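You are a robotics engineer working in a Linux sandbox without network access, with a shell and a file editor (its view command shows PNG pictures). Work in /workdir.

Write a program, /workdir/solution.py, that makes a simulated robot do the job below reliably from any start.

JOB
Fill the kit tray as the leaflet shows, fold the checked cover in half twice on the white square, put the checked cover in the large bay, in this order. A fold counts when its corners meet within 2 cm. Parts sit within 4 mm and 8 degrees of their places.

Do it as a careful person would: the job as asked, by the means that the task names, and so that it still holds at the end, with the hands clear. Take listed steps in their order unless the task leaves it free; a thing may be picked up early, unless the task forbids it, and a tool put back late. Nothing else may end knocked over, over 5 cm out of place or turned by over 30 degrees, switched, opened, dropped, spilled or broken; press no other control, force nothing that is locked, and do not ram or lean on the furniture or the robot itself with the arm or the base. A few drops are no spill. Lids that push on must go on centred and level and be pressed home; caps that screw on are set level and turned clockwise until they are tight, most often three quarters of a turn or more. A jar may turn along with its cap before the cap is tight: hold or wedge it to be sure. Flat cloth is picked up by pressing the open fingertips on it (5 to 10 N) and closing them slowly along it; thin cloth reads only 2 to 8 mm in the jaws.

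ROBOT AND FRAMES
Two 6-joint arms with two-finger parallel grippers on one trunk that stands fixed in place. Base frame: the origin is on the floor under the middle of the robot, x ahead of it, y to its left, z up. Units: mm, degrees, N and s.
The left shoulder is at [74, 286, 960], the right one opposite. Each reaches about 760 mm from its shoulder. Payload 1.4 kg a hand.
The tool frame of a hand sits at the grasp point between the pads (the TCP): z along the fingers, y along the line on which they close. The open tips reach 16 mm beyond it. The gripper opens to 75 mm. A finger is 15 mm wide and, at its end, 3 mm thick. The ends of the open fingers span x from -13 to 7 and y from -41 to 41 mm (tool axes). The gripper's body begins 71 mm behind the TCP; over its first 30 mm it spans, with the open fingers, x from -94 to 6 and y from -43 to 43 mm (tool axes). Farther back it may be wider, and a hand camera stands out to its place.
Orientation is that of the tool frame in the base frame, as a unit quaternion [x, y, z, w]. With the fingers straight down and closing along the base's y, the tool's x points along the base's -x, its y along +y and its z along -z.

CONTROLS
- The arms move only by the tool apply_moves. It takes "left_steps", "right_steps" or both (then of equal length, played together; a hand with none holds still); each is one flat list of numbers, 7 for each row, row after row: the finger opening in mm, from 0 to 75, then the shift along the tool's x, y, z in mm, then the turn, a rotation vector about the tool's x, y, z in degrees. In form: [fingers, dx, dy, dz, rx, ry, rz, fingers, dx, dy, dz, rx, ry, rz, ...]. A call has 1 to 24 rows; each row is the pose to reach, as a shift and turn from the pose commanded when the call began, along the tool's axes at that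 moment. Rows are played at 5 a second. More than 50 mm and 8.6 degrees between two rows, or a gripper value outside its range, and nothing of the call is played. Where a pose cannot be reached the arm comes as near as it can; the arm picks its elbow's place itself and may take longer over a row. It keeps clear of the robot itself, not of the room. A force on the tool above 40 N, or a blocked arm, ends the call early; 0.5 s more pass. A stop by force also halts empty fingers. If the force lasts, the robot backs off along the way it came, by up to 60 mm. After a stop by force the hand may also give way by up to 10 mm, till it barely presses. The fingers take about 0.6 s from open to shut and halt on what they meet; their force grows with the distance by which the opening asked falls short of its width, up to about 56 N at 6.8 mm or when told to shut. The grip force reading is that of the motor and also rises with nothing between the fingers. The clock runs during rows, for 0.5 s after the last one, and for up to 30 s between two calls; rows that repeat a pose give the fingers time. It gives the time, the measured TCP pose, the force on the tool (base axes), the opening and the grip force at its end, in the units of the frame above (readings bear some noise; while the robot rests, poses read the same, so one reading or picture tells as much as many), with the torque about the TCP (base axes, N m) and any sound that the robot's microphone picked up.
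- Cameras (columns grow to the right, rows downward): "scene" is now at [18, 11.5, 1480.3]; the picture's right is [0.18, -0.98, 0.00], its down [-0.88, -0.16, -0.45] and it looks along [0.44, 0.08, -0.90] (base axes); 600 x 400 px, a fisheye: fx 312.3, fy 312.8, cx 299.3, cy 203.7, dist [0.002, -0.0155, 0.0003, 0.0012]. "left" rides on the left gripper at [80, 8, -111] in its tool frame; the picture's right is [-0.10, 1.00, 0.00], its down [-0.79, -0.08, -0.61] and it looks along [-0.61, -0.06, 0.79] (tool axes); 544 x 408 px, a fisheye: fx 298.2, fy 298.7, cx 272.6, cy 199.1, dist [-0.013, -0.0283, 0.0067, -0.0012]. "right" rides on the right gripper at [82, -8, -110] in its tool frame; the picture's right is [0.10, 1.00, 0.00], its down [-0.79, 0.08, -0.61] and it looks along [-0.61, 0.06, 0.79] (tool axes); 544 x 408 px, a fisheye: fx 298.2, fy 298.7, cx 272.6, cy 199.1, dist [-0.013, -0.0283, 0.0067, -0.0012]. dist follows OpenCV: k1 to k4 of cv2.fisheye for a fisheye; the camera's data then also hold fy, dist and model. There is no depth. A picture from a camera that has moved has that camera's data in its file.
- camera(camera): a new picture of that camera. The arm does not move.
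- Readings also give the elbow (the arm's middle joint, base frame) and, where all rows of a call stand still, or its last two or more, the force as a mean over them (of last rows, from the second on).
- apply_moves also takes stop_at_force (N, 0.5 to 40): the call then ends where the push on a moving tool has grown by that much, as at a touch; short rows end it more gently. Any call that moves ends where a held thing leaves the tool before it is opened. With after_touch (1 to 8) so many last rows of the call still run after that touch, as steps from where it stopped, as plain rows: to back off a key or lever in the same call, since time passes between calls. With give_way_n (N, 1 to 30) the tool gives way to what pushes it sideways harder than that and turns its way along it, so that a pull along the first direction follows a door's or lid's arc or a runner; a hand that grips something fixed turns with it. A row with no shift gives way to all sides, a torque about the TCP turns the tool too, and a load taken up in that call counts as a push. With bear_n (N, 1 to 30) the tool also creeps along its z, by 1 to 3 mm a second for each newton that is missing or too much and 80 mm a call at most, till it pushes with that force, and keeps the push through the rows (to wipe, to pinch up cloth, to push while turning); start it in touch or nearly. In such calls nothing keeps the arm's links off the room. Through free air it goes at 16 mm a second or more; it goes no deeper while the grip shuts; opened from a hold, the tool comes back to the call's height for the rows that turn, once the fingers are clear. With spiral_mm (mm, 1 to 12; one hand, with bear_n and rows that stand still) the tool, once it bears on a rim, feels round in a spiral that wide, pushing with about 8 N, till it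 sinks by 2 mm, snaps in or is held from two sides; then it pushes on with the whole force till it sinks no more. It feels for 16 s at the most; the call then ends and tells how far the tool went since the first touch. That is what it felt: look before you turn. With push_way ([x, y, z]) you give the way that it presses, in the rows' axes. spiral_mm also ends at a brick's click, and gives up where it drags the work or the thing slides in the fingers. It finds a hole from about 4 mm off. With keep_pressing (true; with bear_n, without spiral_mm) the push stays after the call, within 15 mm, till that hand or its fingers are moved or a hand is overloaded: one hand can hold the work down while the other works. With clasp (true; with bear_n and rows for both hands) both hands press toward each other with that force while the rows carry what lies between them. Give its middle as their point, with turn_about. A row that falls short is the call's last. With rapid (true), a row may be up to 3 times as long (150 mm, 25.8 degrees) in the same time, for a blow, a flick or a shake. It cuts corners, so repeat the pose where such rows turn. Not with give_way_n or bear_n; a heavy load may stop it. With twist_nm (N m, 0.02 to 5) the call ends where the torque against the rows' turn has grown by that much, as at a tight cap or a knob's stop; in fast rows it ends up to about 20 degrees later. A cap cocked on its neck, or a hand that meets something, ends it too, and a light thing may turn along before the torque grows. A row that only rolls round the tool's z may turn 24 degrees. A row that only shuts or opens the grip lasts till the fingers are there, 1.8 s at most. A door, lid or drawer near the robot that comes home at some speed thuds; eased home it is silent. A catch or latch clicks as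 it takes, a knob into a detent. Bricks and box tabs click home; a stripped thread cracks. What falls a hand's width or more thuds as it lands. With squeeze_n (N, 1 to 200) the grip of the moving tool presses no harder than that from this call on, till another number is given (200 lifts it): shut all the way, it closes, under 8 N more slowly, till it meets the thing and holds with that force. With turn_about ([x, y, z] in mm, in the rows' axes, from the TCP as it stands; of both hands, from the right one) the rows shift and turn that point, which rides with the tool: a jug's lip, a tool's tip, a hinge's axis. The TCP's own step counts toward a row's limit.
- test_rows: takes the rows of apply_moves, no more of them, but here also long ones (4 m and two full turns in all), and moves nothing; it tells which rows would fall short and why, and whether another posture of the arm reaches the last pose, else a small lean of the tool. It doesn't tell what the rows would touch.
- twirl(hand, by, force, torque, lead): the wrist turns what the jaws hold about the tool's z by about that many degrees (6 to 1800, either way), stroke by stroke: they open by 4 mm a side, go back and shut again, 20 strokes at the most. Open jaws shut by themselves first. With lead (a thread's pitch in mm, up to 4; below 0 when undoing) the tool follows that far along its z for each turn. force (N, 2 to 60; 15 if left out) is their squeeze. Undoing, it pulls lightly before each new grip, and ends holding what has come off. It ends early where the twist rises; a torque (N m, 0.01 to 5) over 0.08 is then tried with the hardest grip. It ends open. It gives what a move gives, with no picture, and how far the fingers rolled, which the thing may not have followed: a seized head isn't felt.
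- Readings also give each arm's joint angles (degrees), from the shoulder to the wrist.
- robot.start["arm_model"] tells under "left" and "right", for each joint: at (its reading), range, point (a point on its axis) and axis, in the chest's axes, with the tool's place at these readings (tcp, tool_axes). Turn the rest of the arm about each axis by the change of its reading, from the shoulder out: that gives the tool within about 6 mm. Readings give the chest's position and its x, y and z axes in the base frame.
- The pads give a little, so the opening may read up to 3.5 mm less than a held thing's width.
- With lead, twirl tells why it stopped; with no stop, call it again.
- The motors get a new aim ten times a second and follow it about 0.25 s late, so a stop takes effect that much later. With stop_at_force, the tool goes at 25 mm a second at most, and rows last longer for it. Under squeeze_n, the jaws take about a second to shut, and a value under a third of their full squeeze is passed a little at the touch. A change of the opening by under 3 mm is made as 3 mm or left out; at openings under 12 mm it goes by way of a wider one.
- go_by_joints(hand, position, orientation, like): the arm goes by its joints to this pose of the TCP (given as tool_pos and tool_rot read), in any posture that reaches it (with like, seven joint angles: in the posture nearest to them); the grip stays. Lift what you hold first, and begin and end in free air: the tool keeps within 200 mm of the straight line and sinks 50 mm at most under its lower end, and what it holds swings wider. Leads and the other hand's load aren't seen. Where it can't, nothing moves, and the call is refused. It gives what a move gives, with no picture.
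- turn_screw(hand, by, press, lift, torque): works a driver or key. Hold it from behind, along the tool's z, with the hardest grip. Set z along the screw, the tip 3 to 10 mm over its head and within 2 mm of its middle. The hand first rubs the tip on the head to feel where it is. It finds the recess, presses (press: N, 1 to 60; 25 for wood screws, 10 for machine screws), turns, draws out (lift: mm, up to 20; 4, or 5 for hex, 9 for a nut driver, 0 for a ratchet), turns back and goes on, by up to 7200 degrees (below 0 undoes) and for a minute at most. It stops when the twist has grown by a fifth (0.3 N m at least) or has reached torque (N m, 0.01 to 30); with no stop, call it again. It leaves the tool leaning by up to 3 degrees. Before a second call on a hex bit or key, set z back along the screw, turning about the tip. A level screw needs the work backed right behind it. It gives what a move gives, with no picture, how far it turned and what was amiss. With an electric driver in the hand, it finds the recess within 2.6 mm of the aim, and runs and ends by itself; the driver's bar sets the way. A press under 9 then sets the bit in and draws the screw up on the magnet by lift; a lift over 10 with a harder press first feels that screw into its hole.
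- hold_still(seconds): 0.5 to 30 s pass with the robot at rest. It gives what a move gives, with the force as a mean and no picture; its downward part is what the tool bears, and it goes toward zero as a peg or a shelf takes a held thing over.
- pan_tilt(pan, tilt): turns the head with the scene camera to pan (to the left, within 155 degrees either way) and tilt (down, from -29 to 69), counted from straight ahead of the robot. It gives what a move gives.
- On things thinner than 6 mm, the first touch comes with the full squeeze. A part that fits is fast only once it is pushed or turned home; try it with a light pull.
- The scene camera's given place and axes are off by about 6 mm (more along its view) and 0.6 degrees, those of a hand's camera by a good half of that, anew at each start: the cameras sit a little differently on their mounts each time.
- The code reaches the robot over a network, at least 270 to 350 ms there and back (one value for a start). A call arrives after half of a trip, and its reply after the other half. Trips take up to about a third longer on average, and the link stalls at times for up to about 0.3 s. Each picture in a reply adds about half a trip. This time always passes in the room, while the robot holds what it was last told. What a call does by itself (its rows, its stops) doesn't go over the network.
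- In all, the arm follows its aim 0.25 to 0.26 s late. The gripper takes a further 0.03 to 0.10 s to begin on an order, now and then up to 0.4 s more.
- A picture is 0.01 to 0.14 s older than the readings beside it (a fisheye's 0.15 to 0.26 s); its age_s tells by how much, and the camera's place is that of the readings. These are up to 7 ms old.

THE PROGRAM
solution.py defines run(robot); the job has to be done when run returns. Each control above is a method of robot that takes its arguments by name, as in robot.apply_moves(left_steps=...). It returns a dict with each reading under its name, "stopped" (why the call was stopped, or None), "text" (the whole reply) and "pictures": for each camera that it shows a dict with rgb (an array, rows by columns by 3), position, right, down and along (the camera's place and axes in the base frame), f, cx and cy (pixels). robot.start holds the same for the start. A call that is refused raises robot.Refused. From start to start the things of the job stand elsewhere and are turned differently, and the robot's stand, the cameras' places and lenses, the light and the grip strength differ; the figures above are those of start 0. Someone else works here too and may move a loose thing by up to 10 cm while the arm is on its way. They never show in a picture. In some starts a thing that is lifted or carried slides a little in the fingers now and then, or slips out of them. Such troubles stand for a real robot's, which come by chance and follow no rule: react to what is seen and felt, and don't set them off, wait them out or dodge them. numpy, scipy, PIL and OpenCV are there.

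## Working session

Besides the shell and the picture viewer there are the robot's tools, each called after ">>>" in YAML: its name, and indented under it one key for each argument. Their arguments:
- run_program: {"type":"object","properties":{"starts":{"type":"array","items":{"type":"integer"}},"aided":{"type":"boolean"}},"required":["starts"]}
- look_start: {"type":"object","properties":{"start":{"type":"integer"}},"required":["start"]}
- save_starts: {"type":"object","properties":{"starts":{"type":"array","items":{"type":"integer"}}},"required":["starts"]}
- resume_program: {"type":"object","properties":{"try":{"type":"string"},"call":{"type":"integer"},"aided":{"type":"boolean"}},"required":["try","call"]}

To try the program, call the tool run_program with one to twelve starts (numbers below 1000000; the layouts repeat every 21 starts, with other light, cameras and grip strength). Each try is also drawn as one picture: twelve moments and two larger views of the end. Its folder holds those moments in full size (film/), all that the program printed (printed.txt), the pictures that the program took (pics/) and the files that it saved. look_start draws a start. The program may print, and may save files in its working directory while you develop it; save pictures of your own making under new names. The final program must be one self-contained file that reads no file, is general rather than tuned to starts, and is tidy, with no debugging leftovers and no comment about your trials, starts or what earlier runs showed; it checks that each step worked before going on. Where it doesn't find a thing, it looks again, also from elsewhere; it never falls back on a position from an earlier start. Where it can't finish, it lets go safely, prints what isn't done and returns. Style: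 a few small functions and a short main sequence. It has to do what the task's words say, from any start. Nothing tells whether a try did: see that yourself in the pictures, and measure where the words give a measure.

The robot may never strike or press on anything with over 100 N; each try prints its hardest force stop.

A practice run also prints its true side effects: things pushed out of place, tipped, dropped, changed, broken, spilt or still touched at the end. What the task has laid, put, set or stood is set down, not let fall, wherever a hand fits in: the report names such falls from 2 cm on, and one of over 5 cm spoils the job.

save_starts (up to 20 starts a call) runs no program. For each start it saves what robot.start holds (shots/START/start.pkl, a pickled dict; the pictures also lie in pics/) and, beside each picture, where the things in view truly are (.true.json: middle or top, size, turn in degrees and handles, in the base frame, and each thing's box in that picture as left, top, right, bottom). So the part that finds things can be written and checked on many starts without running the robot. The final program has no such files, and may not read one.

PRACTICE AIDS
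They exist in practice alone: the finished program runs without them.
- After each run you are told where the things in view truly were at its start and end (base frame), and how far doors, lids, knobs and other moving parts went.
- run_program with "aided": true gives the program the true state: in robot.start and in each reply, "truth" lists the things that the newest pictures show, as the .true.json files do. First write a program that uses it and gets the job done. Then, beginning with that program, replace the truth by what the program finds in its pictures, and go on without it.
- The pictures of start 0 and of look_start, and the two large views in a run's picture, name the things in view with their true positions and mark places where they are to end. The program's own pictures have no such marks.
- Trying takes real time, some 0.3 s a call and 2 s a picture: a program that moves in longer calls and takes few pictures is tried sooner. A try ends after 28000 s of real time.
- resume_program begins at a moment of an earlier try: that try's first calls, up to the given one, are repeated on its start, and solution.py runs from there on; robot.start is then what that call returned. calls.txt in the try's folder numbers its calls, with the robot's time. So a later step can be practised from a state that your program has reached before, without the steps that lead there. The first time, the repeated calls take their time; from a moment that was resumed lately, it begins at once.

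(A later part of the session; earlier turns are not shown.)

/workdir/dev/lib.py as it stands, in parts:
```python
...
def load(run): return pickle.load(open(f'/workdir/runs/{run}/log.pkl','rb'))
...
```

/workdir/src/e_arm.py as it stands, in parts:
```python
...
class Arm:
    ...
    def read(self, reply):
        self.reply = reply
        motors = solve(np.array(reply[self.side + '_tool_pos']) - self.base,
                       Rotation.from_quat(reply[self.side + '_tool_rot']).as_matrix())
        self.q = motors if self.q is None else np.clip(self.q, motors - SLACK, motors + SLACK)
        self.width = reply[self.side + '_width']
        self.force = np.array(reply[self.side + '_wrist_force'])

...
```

```bash
cd /workdir; cat src/a_geometry.py src/c_cover.py src/d_bench.py; cat exp/common.py exp/clothlib.py exp/kitlib.py exp/full.py; cat dev/full.sh dev/build.sh dev/show.py
```

```text
"""Fill the kit tray, fold the checked cover twice and lay it in the large bay."""
from functools import lru_cache
from itertools import product

import cv2
import numpy as np
from scipy import ndimage
from scipy.optimize import least_squares
from scipy.spatial.distance import cdist
from scipy.spatial.transform import Rotation

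TABLE = 740.0
UP = np.array([0.0, 0.0, 1.0])


class Trouble(Exception):
    """A step did not work out."""


class TrayMoved(Trouble):
    """The tray is not where it was."""


# ---------------------------------------------------------------- geometry

def turn(vector):
    return Rotation.from_rotvec(vector, degrees=True).as_matrix()


def turn_of(matrix):
    return Rotation.from_matrix(matrix).as_rotvec(degrees=True)


def about(axis, degrees):
    c, s = np.cos(np.radians(degrees)), np.sin(np.radians(degrees))
    i, j = (axis + 1) % 3, (axis + 2) % 3
    m = np.zeros(np.shape(c) + (3, 3))
    m[..., axis, axis], m[..., i, i], m[..., i, j], m[..., j, i], m[..., j, j] = 1, c, -s, s, c
    return m


def dot(a, b):
    return (a * b).sum(-1)


def norm(v):
    return np.linalg.norm(v, axis=-1)


def unit(v):
    return v / (norm(v)[..., None] + 1e-12)


def heading(v):
    return np.degrees(np.arctan2(v[..., 1], v[..., 0]))


def wrap(degrees):
    return (degrees + 180) % 360 - 180


def at(xy, height=0.0):
    """The point that lies so high over the table at xy."""
    return np.array([xy[0], xy[1], TABLE + height])


DOWN = np.diag([-1.0, 1.0, -1.0])


def facing(yaw, tilt=0.0):
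    """Fingers down, jaws level, the hand's camera looking toward yaw and the tips leaning that way by tilt."""
    return about(2, yaw) @ about(1, -tilt) @ DOWN


# ---------------------------------------------------------------- kinematics

SHOULDER = {'left': np.array([60.0, 300.0, 960.0]), 'right': np.array([60.0, -300.0, 960.0])}
WRIST = np.array([44.0, 0.0, 166.3])
UPPER_ARM, FOREARM = 264.0, np.array([245.0, 0.0, 60.0])
LOWEST = np.array([-115.0, -60.0, 20.0, -85.0, -85.0, -114.0])
HIGHEST = np.array([115.0, 114.0, 165.0, 85.0, 85.0, 114.0])


def links(q):
    """Elbow, wrist and TCP from the shoulder, and the tool's axes, at the joint angles q (or at many such)."""
    yaw, lift, bend, pitch, side, roll = np.moveaxis(q, -1, 0)
    r = about(2, yaw)
    elbow = 20 * r[..., 0] + (r @ about(1, lift))[..., 2] * UPPER_ARM
    wrist = elbow + r @ about(1, lift + bend - 90) @ FOREARM
    r = r @ about(1, lift + bend + pitch - 180)
    tool = r @ about(0, side) @ about(2, roll) @ DOWN
    return elbow, wrist, wrist - 74 * r[..., 2] + tool @ WRIST, tool


def solve(p, r):
    """The joint angles that put the TCP at p from the shoulder; a straight arm where it is too far."""
    w = p - r @ WRIST
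    yaw = heading(w)
    m = about(2, -yaw) @ r @ DOWN
    pitch, side, roll = np.degrees([np.arctan2(m[..., 0, 2], m[..., 2, 2]), -np.arcsin(np.clip(m[..., 1, 2], -1, 1)),
                                    np.arctan2(m[..., 1, 0], m[..., 1, 1])])
    out, up = norm(w[..., :2]) - 20 + 74 * np.sin(np.radians(pitch)), w[..., 2] + 74 * np.cos(np.radians(pitch))
    fore = norm(FOREARM)
    bend = np.arccos(np.clip((out ** 2 + up ** 2 - UPPER_ARM ** 2 - fore ** 2) / (2 * UPPER_ARM * fore), -1, 1))
    lift = np.degrees(np.arctan2(out, up) - np.arctan2(fore * np.sin(bend), UPPER_ARM + fore * np.cos(bend)))
    elbow = np.degrees(bend + np.arctan2(FOREARM[2], FOREARM[0]))
    return np.stack([yaw, lift, elbow, pitch + 180 - lift - elbow, side, roll], -1)


def in_range(q, margin=0.0):
    return ((q > LOWEST + margin) & (q < HIGHEST - margin)).all(-1)


# ---------------------------------------------------------------- finding the cover

def from_above(view, image, middle, half, step, height=2.0):
    """The image as it would show straight from above on a level round middle, and the places of its pixels."""
    offsets = np.arange(-half, half + 0.1, step)
    grid = at(middle, height) + np.stack(np.meshgrid(offsets, offsets, [0], indexing='ij'), -1)[:, :, 0]
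    return sample(image.astype(np.float32), view.project(grid)), grid


class Cover:
    """The cover as it lies near middle: its outline, four corners (anticlockwise), sides and how well it fills them."""

    def __init__(self, view, middle):
        shade, grid = from_above(view, -view.red * (abs(view.blue) < 0.35), middle, 400, 1.5)
        mask = shrink(grow(shade > 0.19, 16), 16)
        contours = cv2.findContours(mask.astype(np.uint8), cv2.RETR_EXTERNAL, cv2.CHAIN_APPROX_NONE)[0]
        if not contours or max(map(cv2.contourArea, contours)) < 3000:
            raise Trouble('the cover is not in sight')
        columns, rows = max(contours, key=cv2.contourArea)[:, 0].T
        self.outline = grid[rows, columns] - 2 * UP
        flat = self.outline[:, :2].astype(np.float32)
        box = np.array([at(xy) for xy in cv2.boxPoints(cv2.minAreaRect(flat))])
        self.middle = box.mean(0)
        box = np.array(sorted(box, key=lambda corner: heading(corner - self.middle)))
        self.sides = np.sort(norm(box[:2] - box[1:3]))
        self.filled = cv2.contourArea(flat) / self.sides.prod()
        self.corners = np.array([self.corner(box[k], box[k - 1], box[k - 3]) for k in range(4)])

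    def corner(self, near, before, after):
        """Where the edges meet that run from near the one point toward the other two."""
        axes = unit(np.array([before, after]) - near)
        own = (self.outline - near) @ axes.T
        lines = []
        for along, across in (own.T, own.T[::-1]):
            edge = (along > across + 10) & (along < 75) & (across < 35)
            lines.append(np.polyfit(along[edge], across[edge], 1) if edge.sum() > 8 else (0, 0))
        (a, b), (c, d) = lines
        return near + np.linalg.solve([[-a, 1], [1, -c]], [b, d]) @ axes

    def folds(self):
        """How often the cover lies neatly folded; None if it lies otherwise."""
        for count, sides in enumerate(((303, 303), (152, 303), (154, 154))):
            if (abs(self.sides - sides) < 25).all() and self.filled > 0.8:
                return count
        return None

    def crossing(self, point, way):
        """Where a line from a point within the cover leaves it."""
        offsets = self.outline - point
        edge = (abs(offsets @ np.cross(UP, way)) < 12) & (offsets @ way > 0)
        return point + way * np.median(offsets[edge] @ way)

    def moved(self, view):
        """Whether cloth shows now just outside the outline."""
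        outside = self.outline + 16 * unit(self.outline - self.middle) + 2 * UP
        return (sample(view.red, view.project(outside[None])) < -0.19).mean() > 0.08


# ---------------------------------------------------------------- keeping clear

def finger(opening, side, depths=(15.5, 11, 6, 0, -6, -13, -21, -29, -37, -44, -62)):
    """Points on one finger, in the tool's axes."""
    levels, back, thick = np.array([[-62, -44, -37, -13, 15.5], [-94, -94, -46, -28, -8], [20.3, 20.3, 17, 7.4, 2.8]])
    return np.array([(x, side * (opening / 2 + t), z) for z in depths for t in (0, np.interp(z, levels, thick))
                     for x in np.linspace(np.interp(z, levels, back), 7, 4)])


@lru_cache
def hand_balls(opening):
    """Balls (x, y, z, radius) that cover the fingers, the gripper's body and its camera, in the tool's axes."""
    balls = [(*point, 0) for side in (1, -1) for point in finger(opening, side)]
    balls += [(x, y, z, 10) for x in (-84, -60, -30, -4) for y in (-33, 0, 33) for z in (-68, -95)]
    balls += [(x, 0, -130, 14) for x in (15, 38, 61)]
    return np.array(balls + [(-44, 0, -125, 42), (-44, 0, -166, 40), (92, 0, -123, 23)], float)


def gap_between(a, b):
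    return (cdist(a[:, :3], b[:, :3]) - a[:, 3:] - b[:, 3]).min()


class Bench:
    """What stands on the table: places (x, y, yaw) of the fixtures, and the parts."""

    def __init__(self, robot):
        self.robot, self.head_error = robot, np.zeros(6)
        self.tray = self.square = self.leaflet = None
        self.parts, self.arms = kit(), []

    def look(self, park=True):
        """The head's view of the table, with the arms out of its way."""
        for arm in self.arms * park:
            arm.park()
        view = View(self.robot.camera(camera='scene')['pictures']['scene'])
        view.p, view.r = view.p + self.head_error[:3], turn(self.head_error[3:]) @ view.r
        return view

    def survey(self):
        """Look where the tray and the parts stand now."""
        view = self.look()
        self.tray = place_tray(view)
        cover, _ = scan_shape(view, teal(view), ~teal(view), rectangle(150, 150), self.square - [132, 132, 42],
                              self.square + [132, 132, 42], (12, 12, 6))
        self.cover, self.view = placed(rectangle(158, 158), cover), view
        for part in self.parts:
            part.seated = part.seated and part.match(view, patch(self.seat(part), 4, 2)).max() > 0.1
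            if part.seated:
                part.foot = self.seat(part)
            elif not self.spot(view, part, self.ground()):
                part.foot = None

    def ground(self):
        """Points all over the table where parts may stand."""
        feet = patch(placed(np.array([150, -280, 0]), self.square), 520, 5)
        return feet[(feet[:, 0] > self.square[0] - 230) & (feet[:, 0] < self.leaflet[0] + 130)]

    def spot(self, view, part, feet):
        """Find the part on or near one of feet."""
        pictures = LEAFLET + 0.12 * np.roll(LEAFLET, 2, 0) * [1, -1, 1] - 0.12 * LEAFLET
        usable = ~covered(view, placed(pictures, self.leaflet))
        if 'teal' in part.name:
            usable &= ~covered(view, self.cover)
        feet = self.grounded(feet)
        feet = patch(feet[part.match(view, feet, UP, usable).argmax()], 6, 1.5)
        scores = part.match(view, feet, UP, usable)
        NOTE('spot', None, part=part, score=scores.max(), foot=feet[scores.argmax()])
        if scores.max() < 0.3:
            return False
        foot = feet[scores.argmax()]
        if norm(foot - view.p) < 400:
            foot = part.fit(view, foot, UP, np.diag([4, 4, 1.5, 0.3, 0.3, 0])[:5])[0]
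        if part.foot is None or norm(foot - part.foot) > 12:
            part.lettering = None
        part.foot, part.up = foot, UP
        return True

    def grounded(self, points):
        """The points, brought to the level of the table or of the tray's floor."""
        within = (abs((points - at(self.tray)) @ about(2, self.tray[2]))[:, :2] < TRAY_HALF).all(1)
        return np.column_stack([points[:, :2], TABLE + FLOOR * within])

    def seat(self, part):
        return placed(part.seat, self.tray)

    def posts(self, but):
        """Upright obstacles as rows (x, y of one end, x, y of the other, radius, height)."""
        shapes = [(a, b, 2, WALL_TOP) for a, b in WALLS] + [(c, c, radius + 2, CUP_TOP) for c, radius in CUPS]
        shapes += [(c, c, 5, PEG_TOP) for c in PEGS]
        posts = [(*placed(np.array([*a, 0]), self.tray)[:2], *placed(np.array([*b, 0]), self.tray)[:2], *size)
                 for a, b, *size in shapes]
        return np.array(posts + [part.post() for part in self.parts if part is not but and part.foot is not None], float)

    def clearance(self, balls, but=None):
        """The least room that the balls leave to the table and all on it but one part."""
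        points, radii = balls[:, :3] - TABLE * UP, balls[:, 3]
        room = points[:, 2]
        if self.tray is not None:
            posts = self.posts(but)
            offset, span = points[:, None, :2] - posts[:, :2], posts[:, 2:4] - posts[:, :2]
            share = np.clip((offset * span).sum(2) / ((span * span).sum(1) + 1e-9), 0, 1)
            beside, above = norm(offset - share[..., None] * span) - posts[:, 4], points[:, 2:] - posts[:, 5]
            gaps = np.where((beside > 0) & (above > 0), np.hypot(beside, above), np.maximum(beside, above))
            own = (balls[:, :3] - at(self.leaflet)) @ about(2, self.leaflet[2])
            front = (own - LEAFLET[0]) @ unit(np.cross(LEAFLET[3] - LEAFLET[0], [0, 1, 0]))
            stand = np.max([front, abs(own[:, 1]) - LEAFLET[1, 1], own[:, 2] - LEAFLET[2, 2]], 0)
            room = np.min([room, gaps.min(1), stand - 8], 0)
        return (room - radii).min()


import pickle, time
np.set_printoptions(precision=1,suppress=True,linewidth=200)
LOG=[]
def save(): pickle.dump(LOG,open('log.pkl','wb'))
def shot(robot,cam,**kw):
    r=robot.camera(camera=cam); LOG.append(dict(side=cam,pic=r['pictures'][cam],truth=r.get('truth'),**kw)); return r
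def tlist(r,name): return [t for t in r.get('truth') or [] if t['name']==name]
def setup(robot,sides=('right','left'),true_frame=False):
    bench=Bench(robot); arms={s:Arm(robot,s,bench) for s in ('left','right')}
    for A in arms.values(): A.reset_aim(); A.park()
    robot.pan_tilt(pan=0,tilt=60); robot.hold_still(seconds=1)
    r=shot(robot,'scene',what='first'); v=View(r['pictures']['scene'])
    tray,square,bench.leaflet=scan_table(v)
    x,bench.tray,bench.square=level_head(v,tray,square)
    bench.head_error=x
    T=np.array([*(np.array(tlist(r,'large bay')[0]['top'][:2])+[0,65]),0])
    LOG.append(dict(what='frame',tray=bench.tray,T=T,fix=x,square=bench.square))
    0 and print('tray',bench.tray-T,'square',bench.square[:2]-tlist(r,'white square')[0]['top'][:2],bench.square[2].round(1))
    if true_frame: bench.tray=T
    for s in sides:
        ok=calibrate(arms[s],bench.tray); arms[s].park(); ok or print(s,ok,arms[s].errors)
    return bench,arms,r,T,x
class Spy:
    def __init__(s,robot): s.robot=robot; s.start=robot.start; s.Refused=robot.Refused; s.n=0
    def __getattr__(s,name):
        f=getattr(s.robot,name)
        def call(**kw):
            import inspect
            s.n+=1; r=f(**kw); t=r.get('text','')
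            if name=='camera': s.truth=r.get('truth')
            if 'held thing' in (r.get('stopped') or '') and BENCH[0] and any(len(A.load) for A in BENCH[0].arms): print(' LEFT',s.n,end='')
            if name!='test_rows' and ('reach' in t or (r.get('stopped') and 'held thing' not in r['stopped']) or 'sound' in t):
                print('##',s.n,'>'.join(x.function for x in inspect.stack()[1:6][::-1]),(r.get('stopped') or '')[:90],[l[-110:] for l in t.split('\n') if 'reach' in l or 'sound' in l])
            return r
        return call
def save_state(robot,bench,name,**extra):
    robot.hold_still(seconds=.5)
    S=dict(bench={k:v for k,v in bench.__dict__.items() if k not in('robot','arms','parts','view')},parts=[(p.foot,p.up,p.lettering) for p in bench.parts],seated=[p.seated for p in bench.parts],arms=[{k:v for k,v in A.__dict__.items() if k not in('robot','bench','reply')} for A in bench.arms],extra=extra)
    pickle.dump(S,open(f'state_{name}.pkl','wb')); print(' [%s@%d]'%(name,robot.n),end='')
def load_state(robot,run,name):
    S=pickle.load(open(f'/workdir/runs/{run}/state_{name}.pkl','rb'))
    bench=Bench(robot); bench.__dict__.update(S['bench']); bench.parts=kit()
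    for p,v in zip(bench.parts,S.get('parts',[])): p.foot,p.up,p.lettering=v
    for p,v in zip(bench.parts,S.get('seated',[])): p.seated=v
    for d in S['arms']:
        A=Arm.__new__(Arm); A.unsure=True; A.__dict__.update(d); A.robot,A.bench=robot,bench; A.read(robot.start); bench.arms.append(A)
    if 'T' in S['extra']: SHIFT[0]=(bench.tray-S['extra']['T'])*[1,1,0]
    return bench,S['extra']
SHIFT=[0]; BENCH=[0]
class P:
    scrape=-1.5; open2=66.; amount2=24.; shift2=5
    aside=0; skew=0; swing=0; short=0; land=14; mid=18; tent_force=14.; inset=76.; outward=0; beyond=0; top=48; inset3=70.; depth3=20.; in3=42.; tilt3=15; gap3=44.; rise3=18; open3=66.; amount3=24.; shift3=11; held=0; first3=12
    lay=staticmethod(lambda n:[(85,n+75,0),(68,n+12,0),(38,n-18,0),(5,n-50,0),(-25,n-82,5),(75-n+4,20,20),(75-n,14,30)])
    shift2=0; outward=8; arc=[(0, 0, 0, 50), (0.06, 2, 0, 37), (0.2, 21, 2, 6), (0.45, 25, 5, -50), (0.8, 27, 10, -50), (.95, 7, 6, -50), (1, 0, 0, -50)]
    inside=26; outside=12; drop=3.5; lift=60; at=20; behind=16; along=42; pull=8; low=40; gap3=64.; yaw=-10; twist=12; open1=40.; force1=7.; force3=7; shove=2; span=5; short=15; stop=''; left3=10; rise3=21; inset3=62; depth3=22
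def truth(robot,tag):
    r=shot(robot,'scene',what=tag); c=tlist(r,'checked cover')
    if not c: return np.zeros((4,3)),None
    return np.array(c[0]['own_corners'])+SHIFT[0],c[0]
def handshot(A,tag):
    return shot(A.robot,A.side,what=tag,qs=[B.q for B in A.bench.arms],force=A.force,apart=gap_between(*[B.balls(B.q,round(B.width)) for B in A.bench.arms]),campose=A.camera_pose(),pose=A.pose(),width=A.width)
def variant():
    import os
    n=int(open('/tmp/variant').read()) if os.path.exists('/tmp/variant') else 0
    open('/tmp/variant','w').write(str(n+1)); return n
def I(a): return np.round(a).astype(int).tolist()
def stack(k,c=None):
    "x,y of the corners relative to the far right one of the flat cover: top static, inner moved, outer moved"
    d=(k[[1,0,3]]-k[2])[:,:2]
    return '%s max %.0f'%(I(d),norm(k[:,None]-k).max())+(' top %d open %.2f'%(c['top_z']-740,c['lies_open']) if c else '')
def NOTE(tag,A,**kw):
    r=handshot(A,tag); c=tlist(r,'checked cover'); p,R=A.pose(); tip=p+15.5*R[:,2]
    LOG[-1]['kw']=kw
    k=np.array(c[0]['own_corners'])+SHIFT[0] if c else None
    if tag in('g3','tent3') and c: print(' ',tag,stack(k),end='')
    if tag in('shut2','pulled','over','hang3','laid3') and c: print(' ',tag,A.width,'corners-tip',I((k-tip)[[0,3] if tag in('shut2','pulled') else [0,3,1,2]]),end='')
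    if tag in('peek3','in3','on3','held3','shut3'): print(' ',tag,kw.get('w',A.width),stack(k) if c else '',I(k[2]-tip) if c and tag=='shut3' else '')
    if tag=='pinched' and c: print('corner err',I(kw['corner']-k[0]),'swing %.0f cost %.1f'%(kw['swing'],kw['cost']),A.width,end='')
    if tag=='fetched' and c: print(' fetched',A.width,stack(k),I(k[0]-tip))
    if tag=='in': print(' in',I(p-kw['aim'][0]),'lvl %.1f'%kw['level'],end='')
    if 'tilt' in kw: print(' tilt',kw['tilt'],end='')
    if tag=='pulled' and c: print(' goal-k',I((kw['goal']-k[[1,2]])[:,:2]))
def apply(v):
    print(v)
    for k,x in v.items(): setattr(P,k,staticmethod(x) if callable(x) else x)
P.squeeze=25.; P.direct=12
def pic(view): return dict(rgb=view.rgb.astype(np.uint8),position=view.p,right=view.r[:,0],down=view.r[:,1],along=view.r[:,2],f=view.focal[0],fy=view.focal[1],cx=view.centre[0],cy=view.centre[1],dist=view.dist)
_cloth_note=NOTE
def F1(a): return ' '.join('%.1f'%x for x in a)
def NOTE(tag,A,**kw):
    if tag=='spot':
        if kw['score']<.4: print(' spot',kw['part'].name,'%.2f'%kw['score'],end='')
    elif tag=='plan':
        pl=kw['plan']; print('\n'+kw['part'].name,'cost %.1f'%kw['cost'],*((pl[0].side[0],I([np.degrees(np.arccos(-pl[1][2,2])),heading(pl[1][:,1])-90,heading(pl[2][:,1])-90])) if pl else ()),end='')
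    elif tag=='look': LOG.append(dict(what=tag,side=A.side,pic=pic(kw['view']),name=kw['part'].name,foot=kw['part'].foot,pose=A.pose()))
    elif tag=='held':
        h=kw['hold']; LOG.append(dict(what=tag,side=A.side,pic=pic(kw['view']),name=h.part.name,foot=h.where()[0],up=h.where()[1],pose=A.pose(),width=A.width,tray=A.bench.tray,score=kw['score'],kept=kw['kept'],slid=kw['slid'],own=(h.foot,h.up),n=A.robot.n,truth=A.robot.truth))
        if kw['slid'][2]>1.15*kw['kept']+12: print(' SLIP',F1(kw['slid'][0]-h.foot),'%d>%d'%(kw['kept'],kw['slid'][2]),end='')
    elif tag=='tray': LOG[-1]['trayfit']=kw
    elif tag=='off': LOG[-1]['off']=kw; print(' |',F1(kw['off']),end='')
    elif tag=='released':
        r=handshot(A,tag); LOG[-1]['name']=kw['part'].name; c=[t for t in r['truth'] if t['name'].split()[-1]==kw['part'].name.split()[-1] and 'centre' in t]; c=min(c,key=lambda t:norm(t['centre']-kw['part'].foot)) if c else {}; print(' home',kw['home'],c.get('foot_top_z',[0])[0],c.get('tilt'),end='')
    else: _cloth_note(tag,A,**kw)
_kit_note=NOTE
QUIET=[1]
def NOTE(tag,A,**kw):
    _full_note(tag,A,**kw)
    if tag==P.stop: raise Stop()
class Stop(Exception): pass
def _full_note(tag,A,**kw):
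    if tag=='part': save_state(A.robot,A,kw['part'].name.split()[0],T=TT[0]) if kw['part'].name in('pincushion',) else 0; return
    if tag=='stage':
        name={3:'ready',2:'filled',1:'folded',0:'end'}[kw['left']]
        if name in('ready','end'):
            A.look(); r=shot(A.robot,'scene',what=name); b=tlist(r,'large bay')
            if b and name=='ready': TT[0]=np.array([*(np.array(b[0]['top'][:2])+[0,65]),0]); SHIFT[0]=(A.tray-TT[0])*[1,1,0]
            c=tlist(r,'checked cover')
            if b and c and name=='end': print('\n=>',stack(np.array(c[0]['own_corners']),c[0]),'in bay',I(np.array(c[0]['corners'])-b[0]['top']))
        if name!='end': print(); save_state(A.robot,A,name,T=TT[0])
    elif tag=='cover':
        c=kw['cover']; k,t=truth(A.robot,'cover')
        print('\ncover',c.folds(),I(c.sides),'%.2f'%c.filled,I((c.middle-at(A.square))[:2]),*([I((k[[0,1]]-k[[3,2]])[:,:2])] if c.folds()==1 else [stack(k,t)] if c.folds()==2 else []),end=' ')
        if c.folds()==1: save_state(A.robot,A,'strip',T=TT[0])
    elif tag=='check':
        p=kw['part']; LOG.append(dict(what=tag,side=A.side,pic=pic(kw['view']),name=p.name,foot=kw['seat'],up=UP,pose=A.pose()))
        c=[t for t in A.robot.truth or [] if t['name'].split()[-1]==p.name.split()[-1] and 'centre' in t]; c=min(c,key=lambda t:norm(t['centre']-p.foot)) if c else {}; print('',I(c.get('foot_top_z',[0])[0]),end='')
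        print(' chk %.2f'%kw['score'],I(kw['off']),kw['count'],*([I(wrap(A.bench.tray[2]-90-p.lettering))] if p.labelled else []),end='')
    elif tag=='bare': v=kw['view']; x=sample(v.red,v.project(kw['spots'])); print('bare %.2f %.2f'%((x<-.12).mean(),np.median(x)),end=' ')
    elif tag in('hover1','pressed1','shut1','lifted1'):
        for B in A.bench.arms: r=handshot(B,tag); LOG[-1]['kw']=kw
        c=tlist(r,'checked cover'); k=np.array(c[0]['own_corners'])+SHIFT[0] if c else np.zeros((4,3))
        tips=[B.pose()[0]+15.5*B.pose()[1][:,2] for B in A.bench.arms]
        print(tag,[B.width for B in A.bench.arms],'off',I([(norm(k[a]-t)-norm(k[b]-t))/2 for (a,b),t in zip(((0,3),(1,2)),tips)]),*(['level',[round(np.degrees(B.pose()[1][2,1]),1) for B in A.bench.arms],'tilt',I([np.degrees(np.arccos(-B.pose()[1][2,2])) for B in A.bench.arms]),'yaw',I([heading(B.pose()[1][:,1])-90 for B in A.bench.arms])] if tag=='pressed1' else []),end=' ')
    elif tag=='off': LOG[-1]['off']=kw; print(' |',*I(kw['off']),end='')
    elif tag=='released': print(' home',int(kw['home']),end='')
    elif QUIET[0] and tag in('mid3','in'): pass
    elif QUIET[0] and tag in('tent2','pulled','over','pinch3','peek3','in3','on3','held3','hang3','laid3'):
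        r=handshot(A,tag); LOG[-1]['kw']=kw
        c=tlist(r,'checked cover'); k=np.array(c[0]['own_corners']) if c else None
        if tag=='pinch3': print('\npinch off %.1f w'%kw['aside'],A.width,stack(k) if c else '',end=' ')
        if tag=='pulled': print('span %.0f'%kw['span'],'corner err',I((kw['corner']-k[[1,2]]-SHIFT[0])[:,:2]) if c else '',end=' ')
        if tag=='over' and c: print('over k-tip',I((k+SHIFT[0]-A.pose()[0]-15.5*A.pose()[1][:,2])[[0,3,2]]),end=' '); return
        if tag=='peek3': print('w',kw['w'],end=' ')
        if tag in('peek3','held3','hang3','laid3','over') and c: print(tag,stack(k),end=' ')
        if tag in('in3','on3'): print('gap %.0f'%LOG[-1]['apart'],end=' ')
    elif QUIET[0] and tag in('shut2','shut3'): r=handshot(A,tag); LOG[-1]['kw']=kw; print(tag,A.width,end=' ')
    else: _kit_note(tag,A,**kw)
TT=[np.zeros(3)]
STAGES=dict(ready=1,pincushion=1,button=1,filled=2,strip=2,folded=3)
def run(robot):
  try:
    robot=Spy(robot); steps=[set_up,fill_tray,fold_cover,stow_cover]; first=0
    if robot.start['t']>1:
        import json
        run_,name,last,a=eval(open('/tmp/resume').read())[variant()]; a and apply(a)
        bench,X=load_state(robot,run_,name); TT[0]=X['T']; first=STAGES[name]
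    else: bench=Bench(robot); last=4
    BENCH[0]=bench
    try:
        for k in range(first,last):
            if k==1 and __import__('os').path.exists('/tmp/nokit'): continue
            steps[k](bench); NOTE('stage',bench,left=3-k)
    except Stop: return
    except Trouble as e: print('\nSTOPPED',e)
    for A in bench.arms: A.park()
    print('calls',robot.n)
  finally: save()
#!/bin/bash
cd /workdir; cat src/z_main.py exp/common.py exp/clothlib.py exp/kitlib.py exp/full.py > /tmp/m.py; dev/build.sh /tmp/m.py; echo ${1:-0} > /tmp/variant
#!/bin/bash
# usage: build.sh main.py
cd /workdir; cat src/[a-y]_*.py ${1:-src/z_main.py} > solution.py; python3 -m py_compile solution.py && wc -l solution.py
import sys; sys.path.insert(0,'/workdir/dev')
from lib import *
run=sys.argv[1]; want=sys.argv[2].split(',') if len(sys.argv)>2 else None; cols=int(sys.argv[3]) if len(sys.argv)>3 else 4
ims=[]
for rn in run.split(','):
  for l in load(rn):
    if 'pic' not in l: continue
    name=l['side'][0]+':'+str(l.get('what'))
    if want and not any(name==w or (w.endswith('*') and name.startswith(w[:-1])) for w in want): continue
    rgb=l['pic']['rgb']
    if l['side']=='scene':
        v=View(l['pic']); c=[t for t in l['truth'] if t['name']=='checked cover'] if l.get('truth') else []
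        u=v.project(np.array(c[0]['centre'] if c else [400,200,740.])).astype(int)
        im=cv2.copyMakeBorder(rgb,200,200,200,200,0)[u[1]+140:u[1]+260,u[0]+120:u[0]+280,::-1]
    else: im=rgb[::-1,::-1,::-1][48:,32:512]
    im=cv2.resize(np.ascontiguousarray(im),(400,300),interpolation=cv2.INTER_CUBIC); cv2.putText(im,name,(3,14),0,.5,(0,255,255),1); ims.append(im)
sheet(ims,cols)
```

```bash
cd /workdir; nproc; free -g; for r in 140 141 142; do echo == $r; cat runs/${r}_*/printed.txt | cut -c1-220 | tail -25; done
```

```text
2
               total        used        free      shared  buff/cache   available
Mem:               3           0           3           0           0           3
Swap:              0           0           0
== 140

pink spool cost 1.2 r [12, 0, 40] | -6 1 70 SLIP 0.5 -0.0 -1.4 97>126 | 0 -1 33 | 1 0 36 | 2 1 33 | -1 0 34 | 0 0 5 home 1 745 chk 0.77 [0, 0, 1] 156
teal spool cost 1.1 r [12, 0, 60]Looking again: the teal spool is not in the hand.

teal spool cost 1.1 r [12, 0, 60] | 0 3 71 | 0 -1 34 | 1 1 33 | 0 0 33 | 1 1 4 home 1 745 chk 0.79 [0, 0, 1] 156
needle tube cost 1.2 l [16, -30, -60] | 4 0 67 | -1 0 16 | 1 -2 3 home 1 745 chk 0.71 [0, 0, 1] 64
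braid reel cost 2.1 r [8, 10, 80] | -2 0 72 | -1 0 32 | 0 0 32 | 1 1 3 home 1 745 chk 0.77 [1, 0, 1] 111 [pincushion@207]
pincushion cost 4.6 r [12, 10, -40] SLIP 1.4 -0.0 6.2 9>92 | 0 -2 61 | 1 0 15 | -1 0 15 | 0 0 16 | 1 -1 2 home 1 745 chk 0.33 [0, 0, 1] 61
button tin cost 3.6 r [24, 30, 70]
button tin cost 4.4 r [20, -10, -225] SLIP 1.1 -0.0 1.6 0>53 | -3 -2 68 | 0 2 16 | 1 0 16 | -2 -2 17 | -1 0 18 | 3 3 13 | 0 -1 15 | 0 0 16 | 1 1 3 home 1 745 chk 0.98 [1, 1, 1] 80 0
 [filled@338]
cover 0 [304, 312] 0.91 [17, 46] shut1 [2.2, 2.0] 
cover 1 [160, 308] 0.88 [-14, 24] [[3, -13], [-33, -14]]  [strip@366]shut2 2.7 bare 0.00 0.07 span 73 corner err [[30, 11], [-4, -6]] over k-tip [[69, -5, -6], [68, -21, -5], [75, -6, -12]] 
cover 2 [155, 168] 0.89 [-12, 32] [[-34, -17], [-2, 6], [-4, -14]] max 40 top 20 open 0.29 
 [folded@399]
pinch off 6.1 w 2.5 [[-31, -21], [0, 9], [1, -12]] max 43 w 2.4 peek3 [[-31, -22], [0, 9], [1, -12]] max 44 bare 0.00 0.04 gap 20 gap 14 held3 [[-29, -17], [3, 15], [2, -8]] max 49 shut3 3.8 hang3 [[-6, 21], [11, 12], [2
=> [[-31, -18], [5, 32], [1, 1]] max 66 top 31 open 0.30 in bay [[86, 80, 7], [-74, 58, 8], [-64, -86, 6], [95, -66, 20]]
calls 437
== 141
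{'stop': 'lifted1'}

cover 0 [303, 311] 0.91 [17, 46] hover1 [40.0, 40.0] off [-1, -5] pressed1 [40.0, 40.0] off [1, -2] level [np.float64(-0.2), np.float64(-0.4)] tilt [0, 34] yaw [-67, -259] shut1 [2.1, 0.0] off [1, -16] 
cover 0 [291, 307] 0.88 [20, 53] hover1 [40.0, 40.0] off [0, -4] pressed1 [40.0, 40.0] off [1, -2] level [np.float64(0.1), np.float64(-0.7)] tilt [0, 38] yaw [-64, -257] shut1 [2.4, 0.0] off [3, -2] 
cover 0 [295, 311] 0.82 [20, 57] hover1 [39.9, 40.0] off [6, -4] pressed1 [39.9, 40.0] off [5, 2] level [np.float64(0.1), np.float64(-2.0)] tilt [0, 35] yaw [-66, -260] shut1 [2.1, 0.0] off [8, -10] 
cover 0 [279, 312] 0.80 [19, 58] hover1 [40.0, 39.5] off [16, 0] pressed1 [40.0, 39.5] off [17, -1] level [np.float64(-0.5), np.float64(-1.1)] tilt [0, 41] yaw [-66, -259] shut1 [2.1, 0.0] off [6, -1] 
cover None [286, 313] 0.78 [22, 60] 
cover None [286, 313] 0.79 [22, 60] 
cover None [286, 313] 0.78 [23, 60] 
cover None [286, 313] 0.79 [22, 60] 
STOPPED the cover does not lie folded twice
calls 110
== 142
{'open1': 26.0, 'stop': 'lifted1'}

cover 0 [303, 311] 0.91 [17, 46] hover1 [25.8, 25.9] off [-1, -5] pressed1 [25.8, 25.9] off [0, -2] level [np.float64(-0.2), np.float64(-0.5)] tilt [0, 35] yaw [-66, -259] shut1 [0.0, 0.0] off [-1, -14] 
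cover 0 [303, 305] 0.91 [22, 51] hover1 [26.2, 26.3] off [-2, -6] pressed1 [26.2, 26.3] off [-1, -4] level [np.float64(-0.1), np.float64(-0.7)] tilt [0, 37] yaw [-65, -258] shut1 [1.3, 0.0] off [-1, -6] 
cover 0 [299, 304] 0.90 [21, 60] hover1 [26.5, 26.0] off [4, 6] pressed1 [26.5, 26.0] off [2, -3] level [np.float64(0.4), np.float64(-1.0)] tilt [0, 38] yaw [-246, -259] shut1 [2.0, 0.0] off [7, -1] 
cover 0 [299, 304] 0.87 [23, 64] hover1 [27.0, 26.0] off [8, -10] pressed1 [25.6, 26.0] off [5, -9] level [np.float64(-0.2), np.float64(0.2)] tilt [0, 37] yaw [-249, -261] shut1 [2.4, 2.5] off [19, -19] lifted1 [2.2, 2.2
```

```bash
cd /workdir; echo "[('126_start3','ready',3,{'open1':60.,'force1':12.,'stop':'lifted1'}),('126_start3','ready',3,{'open1':46.,'force1':13.,'stop':'lifted1'})]" > /tmp/resume; sed -i "s/'level',\[round(np.degrees(B.pose()\[1\]\[2,1\]),1) for B in A.bench.arms\]/'level',F1([np.degrees(B.pose()[1][2,1]) for B in A.bench.arms])/" exp/full.py; dev/full.sh; tail -3 runs/140_start3/calls.txt; ls -la --time-style=full-iso runs/140_start3/ runs/139*/printed.txt | cut -c30-
```

```text
1951 solution.py
491 1051.7 s camera
492 1052.3 s camera
493 1052.8 s camera
 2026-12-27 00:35:17.527194771 +0000 runs/139_start9/printed.txt



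  4096 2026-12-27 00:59:26.807129685 +0000 .
  4096 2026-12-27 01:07:20.571108409 +0000 ..
 11012 1970-01-01 00:00:00.000000000 +0000 calls.txt
  4096 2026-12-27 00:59:26.767129687 +0000 film
528982 1970-01-01 00:00:00.000000000 +0000 film.png
652857 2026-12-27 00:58:50.815131301 +0000 log.pkl
 12288 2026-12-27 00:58:50.757660075 +0000 pics
  1696 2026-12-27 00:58:50.771131303 +0000 printed.txt
 94239 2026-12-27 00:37:43.754512093 +0000 solution.py
  3445 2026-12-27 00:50:37.680790294 +0000 state_filled.pkl
  3445 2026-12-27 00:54:25.566076672 +0000 state_folded.pkl
  3387 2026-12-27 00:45:27.533993444 +0000 state_pincushion.pkl
  3445 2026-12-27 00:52:25.741574398 +0000 state_strip.pkl
```

>>> resume_program:
  try: "126_start3"
  call: 56
  aided: true

```text
start 3: the program ran to its end; ended at 163 s after 23 calls; force stops 0; side effects: ck cover is still touched; picture: runs/143_start3/film.png
truly, at the start (base frame, mm): thread spool middle [481.0, -314.0, 768.0], turned 117.0 degrees; thread spool middle [351.0, -341.0, 768.0], turned -93.0 degrees; braid reel middle [497.0, -222.0, 760.0], turned -147.0 degrees; needle tube middle [494.0, 17.0, 769.0], turned -82.0 degrees; button tin middle [566.0, -44.0, 760.0], turned 125.0 degrees; pincushion middle [588.0, -196.0, 763.0], turned -35.0 degrees; checked cover middle [403.0, 288.0, 741.0], its own corners [[196.0, 367.0, 741.0], [320.0, 92.0, 742.0], [599.0, 211.0, 741.0], [475.0, 487.0, 741.0]], 100% lying open; white square top [385.0, 240.0, 740.0], turned -90.0 degrees; large bay top [325.0, -190.0, 745.0], turned -90.0 degrees; kit tray middle [325.0, -125.0, 758.0], turned -90.0 degrees; leaflet middle [727.0, 176.0, 873.0], turned -88.0 degrees
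truly, at the end (base frame, mm): thread spool middle [481.0, -314.0, 768.0], turned 117.0 degrees; thread spool middle [351.0, -341.0, 768.0], turned -93.0 degrees; pincushion middle [588.0, -196.0, 763.0], turned -35.0 degrees; checked cover middle [400.0, 292.0, 856.0], its own corners [[334.0, 431.0, 787.0], [438.0, 147.0, 786.0], [442.0, 173.0, 767.0], [349.0, 387.0, 798.0]], 15% lying open; white square top [385.0, 240.0, 740.0], turned -90.0 degrees; leaflet middle [727.0, 176.0, 873.0], turned -88.0 degrees; kit tray middle [325.0, -125.0, 758.0], turned -90.0 degrees
{'open1': 60.0, 'force1': 12.0, 'stop': 'lifted1'}

cover 0 [303, 311] 0.91 [17, 46] hover1 [60.1, 60.1] off [-2, -8] pressed1 [60.1, 59.9] off [0, -6] level -0.1 -0.1 tilt [0, 34] yaw [-67, -259] shut1 [2.5, 2.2] off [7, -7] lifted1 [2.5, 2.2] off [6, -8]
```

```bash
cd /workdir; python3 dev/show.py 143 'l:pressed1,r:pressed1,l:shut1,r:shut1,l:lifted1,r:lifted1' 2; grep -n -i "mesh\|cell" -r dev/*.py exp/*.py | head -5
```

```text
dev/cam0.py:22:        X,Y=np.meshgrid(np.arange(x1,x0,-res),np.arange(y1,y0,-res),indexing='ij')
dev/t24.py:17:        o=np.arange(240,-240,-1.); g=at(square,2)+np.stack(np.meshgrid(o,o,[0],indexing='ij'),-1)[:,:,0]
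dev/t31.py:10:    u=np.linspace(-.05,1.05,334); U,V=np.meshgrid(u,u,indexing='ij')
dev/t52.py:10:    o=np.arange(-reach,reach+.1,step); return c+np.stack(np.meshgrid(o,o,[0]),-1).reshape(-1,3)
dev/t70.py:12:    u,w=np.meshgrid(np.linspace(0,1,300),np.linspace(1,0,170))Traceback (most recent call last):
  File "/workdir/dev/show.py", line 6, in <module>
    for l in load(rn):
             ~~~~^^^^
  File "/workdir/dev/lib.py", line 5, in load
    def load(run): return pickle.load(open(f'/workdir/runs/{run}/log.pkl','rb'))
                                      ~~~~^^^^^^^^^^^^^^^^^^^^^^^^^^^^^^^^^^^^^
FileNotFoundError: [Errno 2] No such file or directory: '/workdir/runs/143/log.pkl'
```

View /workdir/m.png

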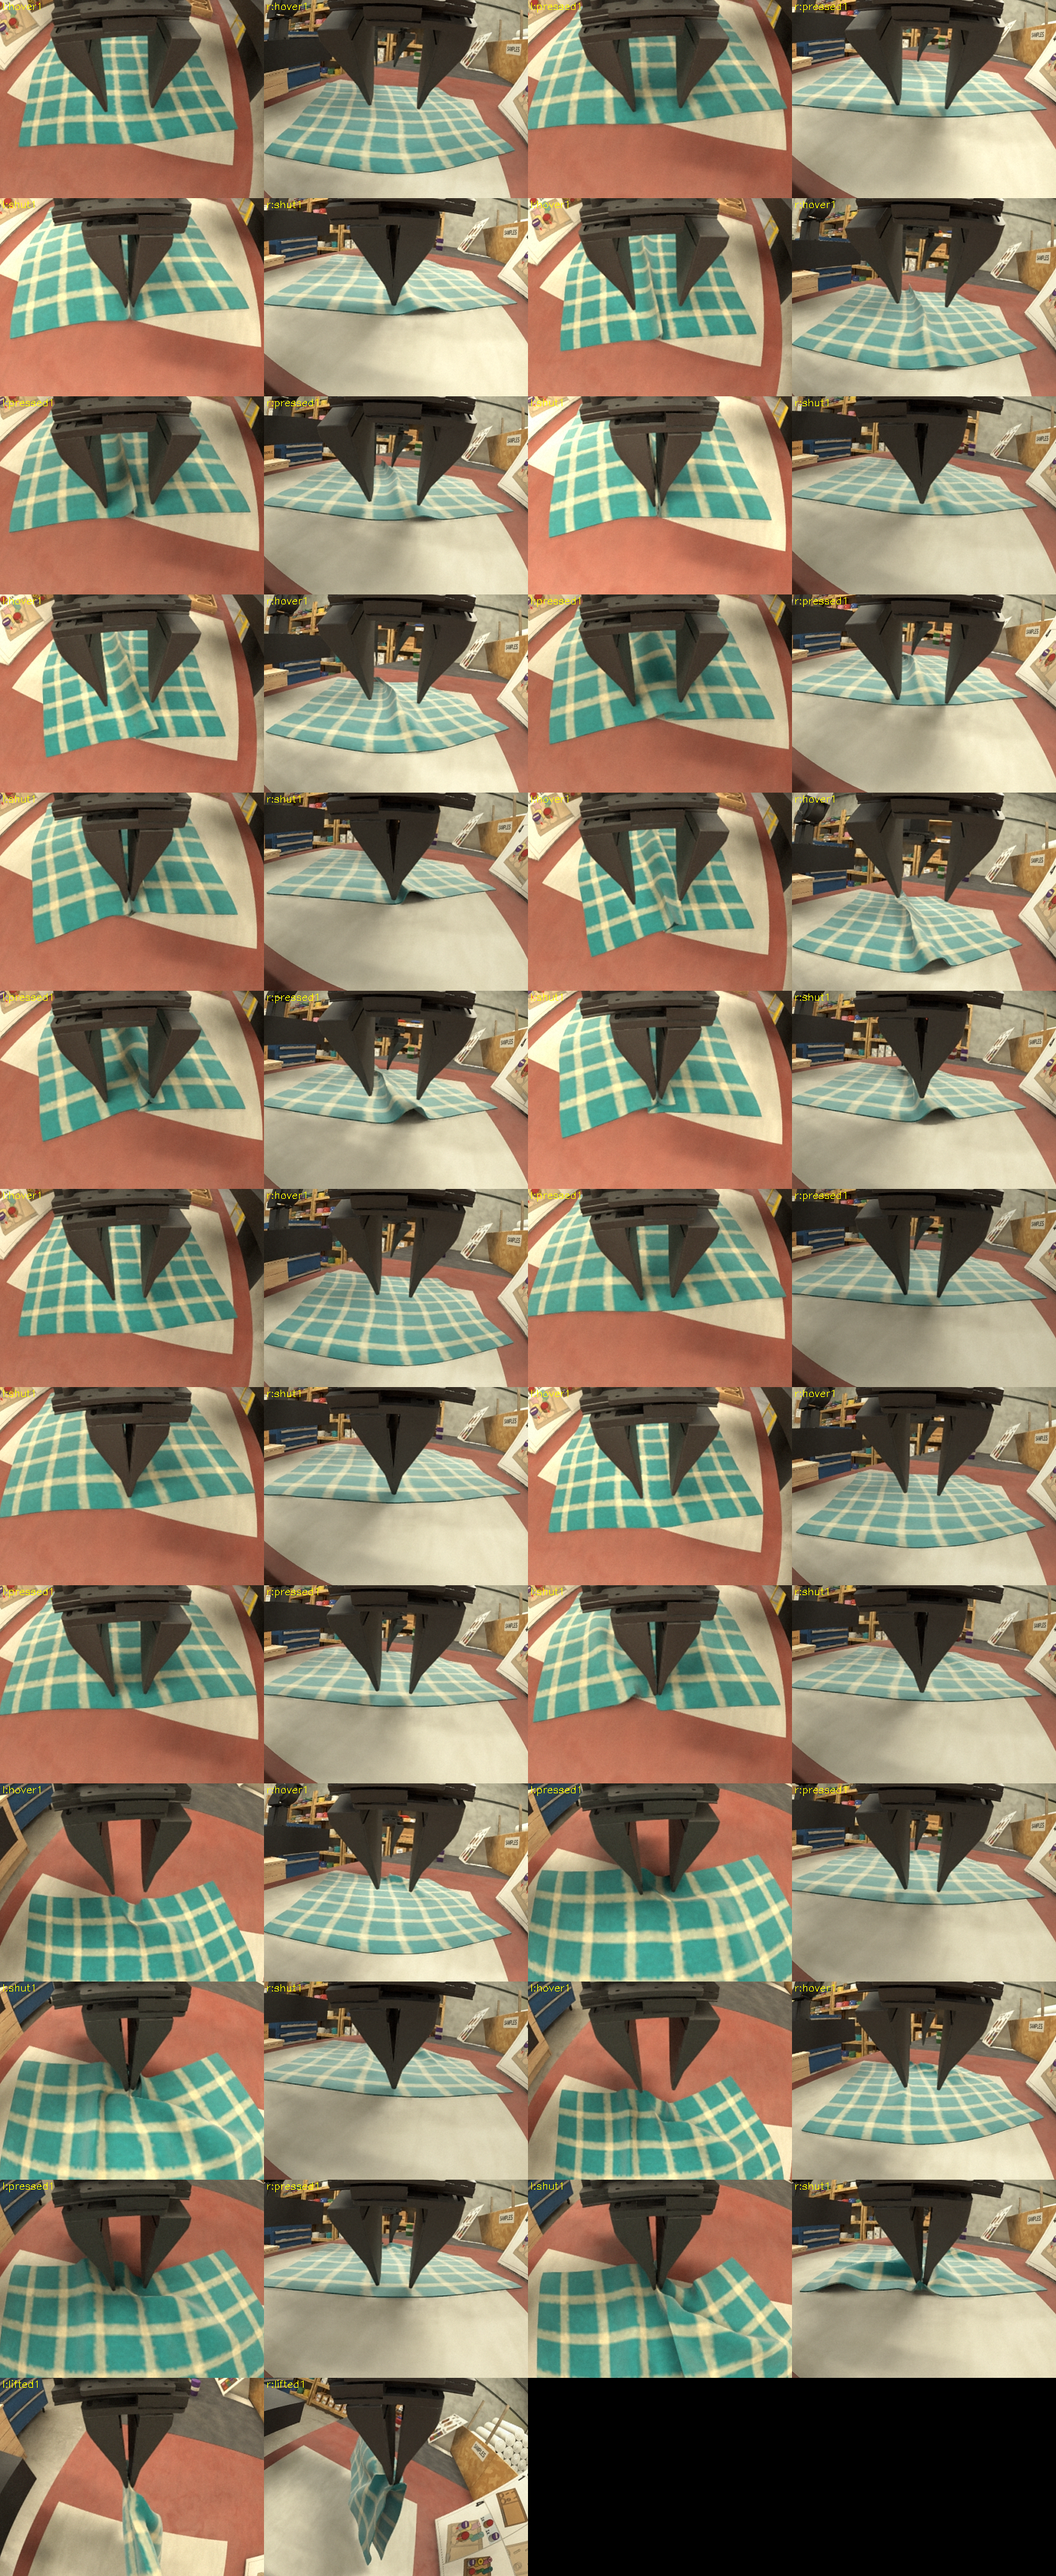

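```bash
cd /workdir; python3 - <<'E'
import re
s=open('dev/lib.py').read()
s=s.replace("def load(run): return pickle.load(open(f'/workdir/runs/{run}/log.pkl','rb'))","def load(run):\n    import glob\n    return pickle.load(open(glob.glob(f'/workdir/runs/{run}*/log.pkl')[0],'rb'))")
open('dev/lib.py','w').write(s)
E
rm m.png; python3 dev/show.py 143 'l:pressed1,r:pressed1,l:shut1,r:shut1,l:lifted1,r:lifted1' 3
```

```text
(no output)
```

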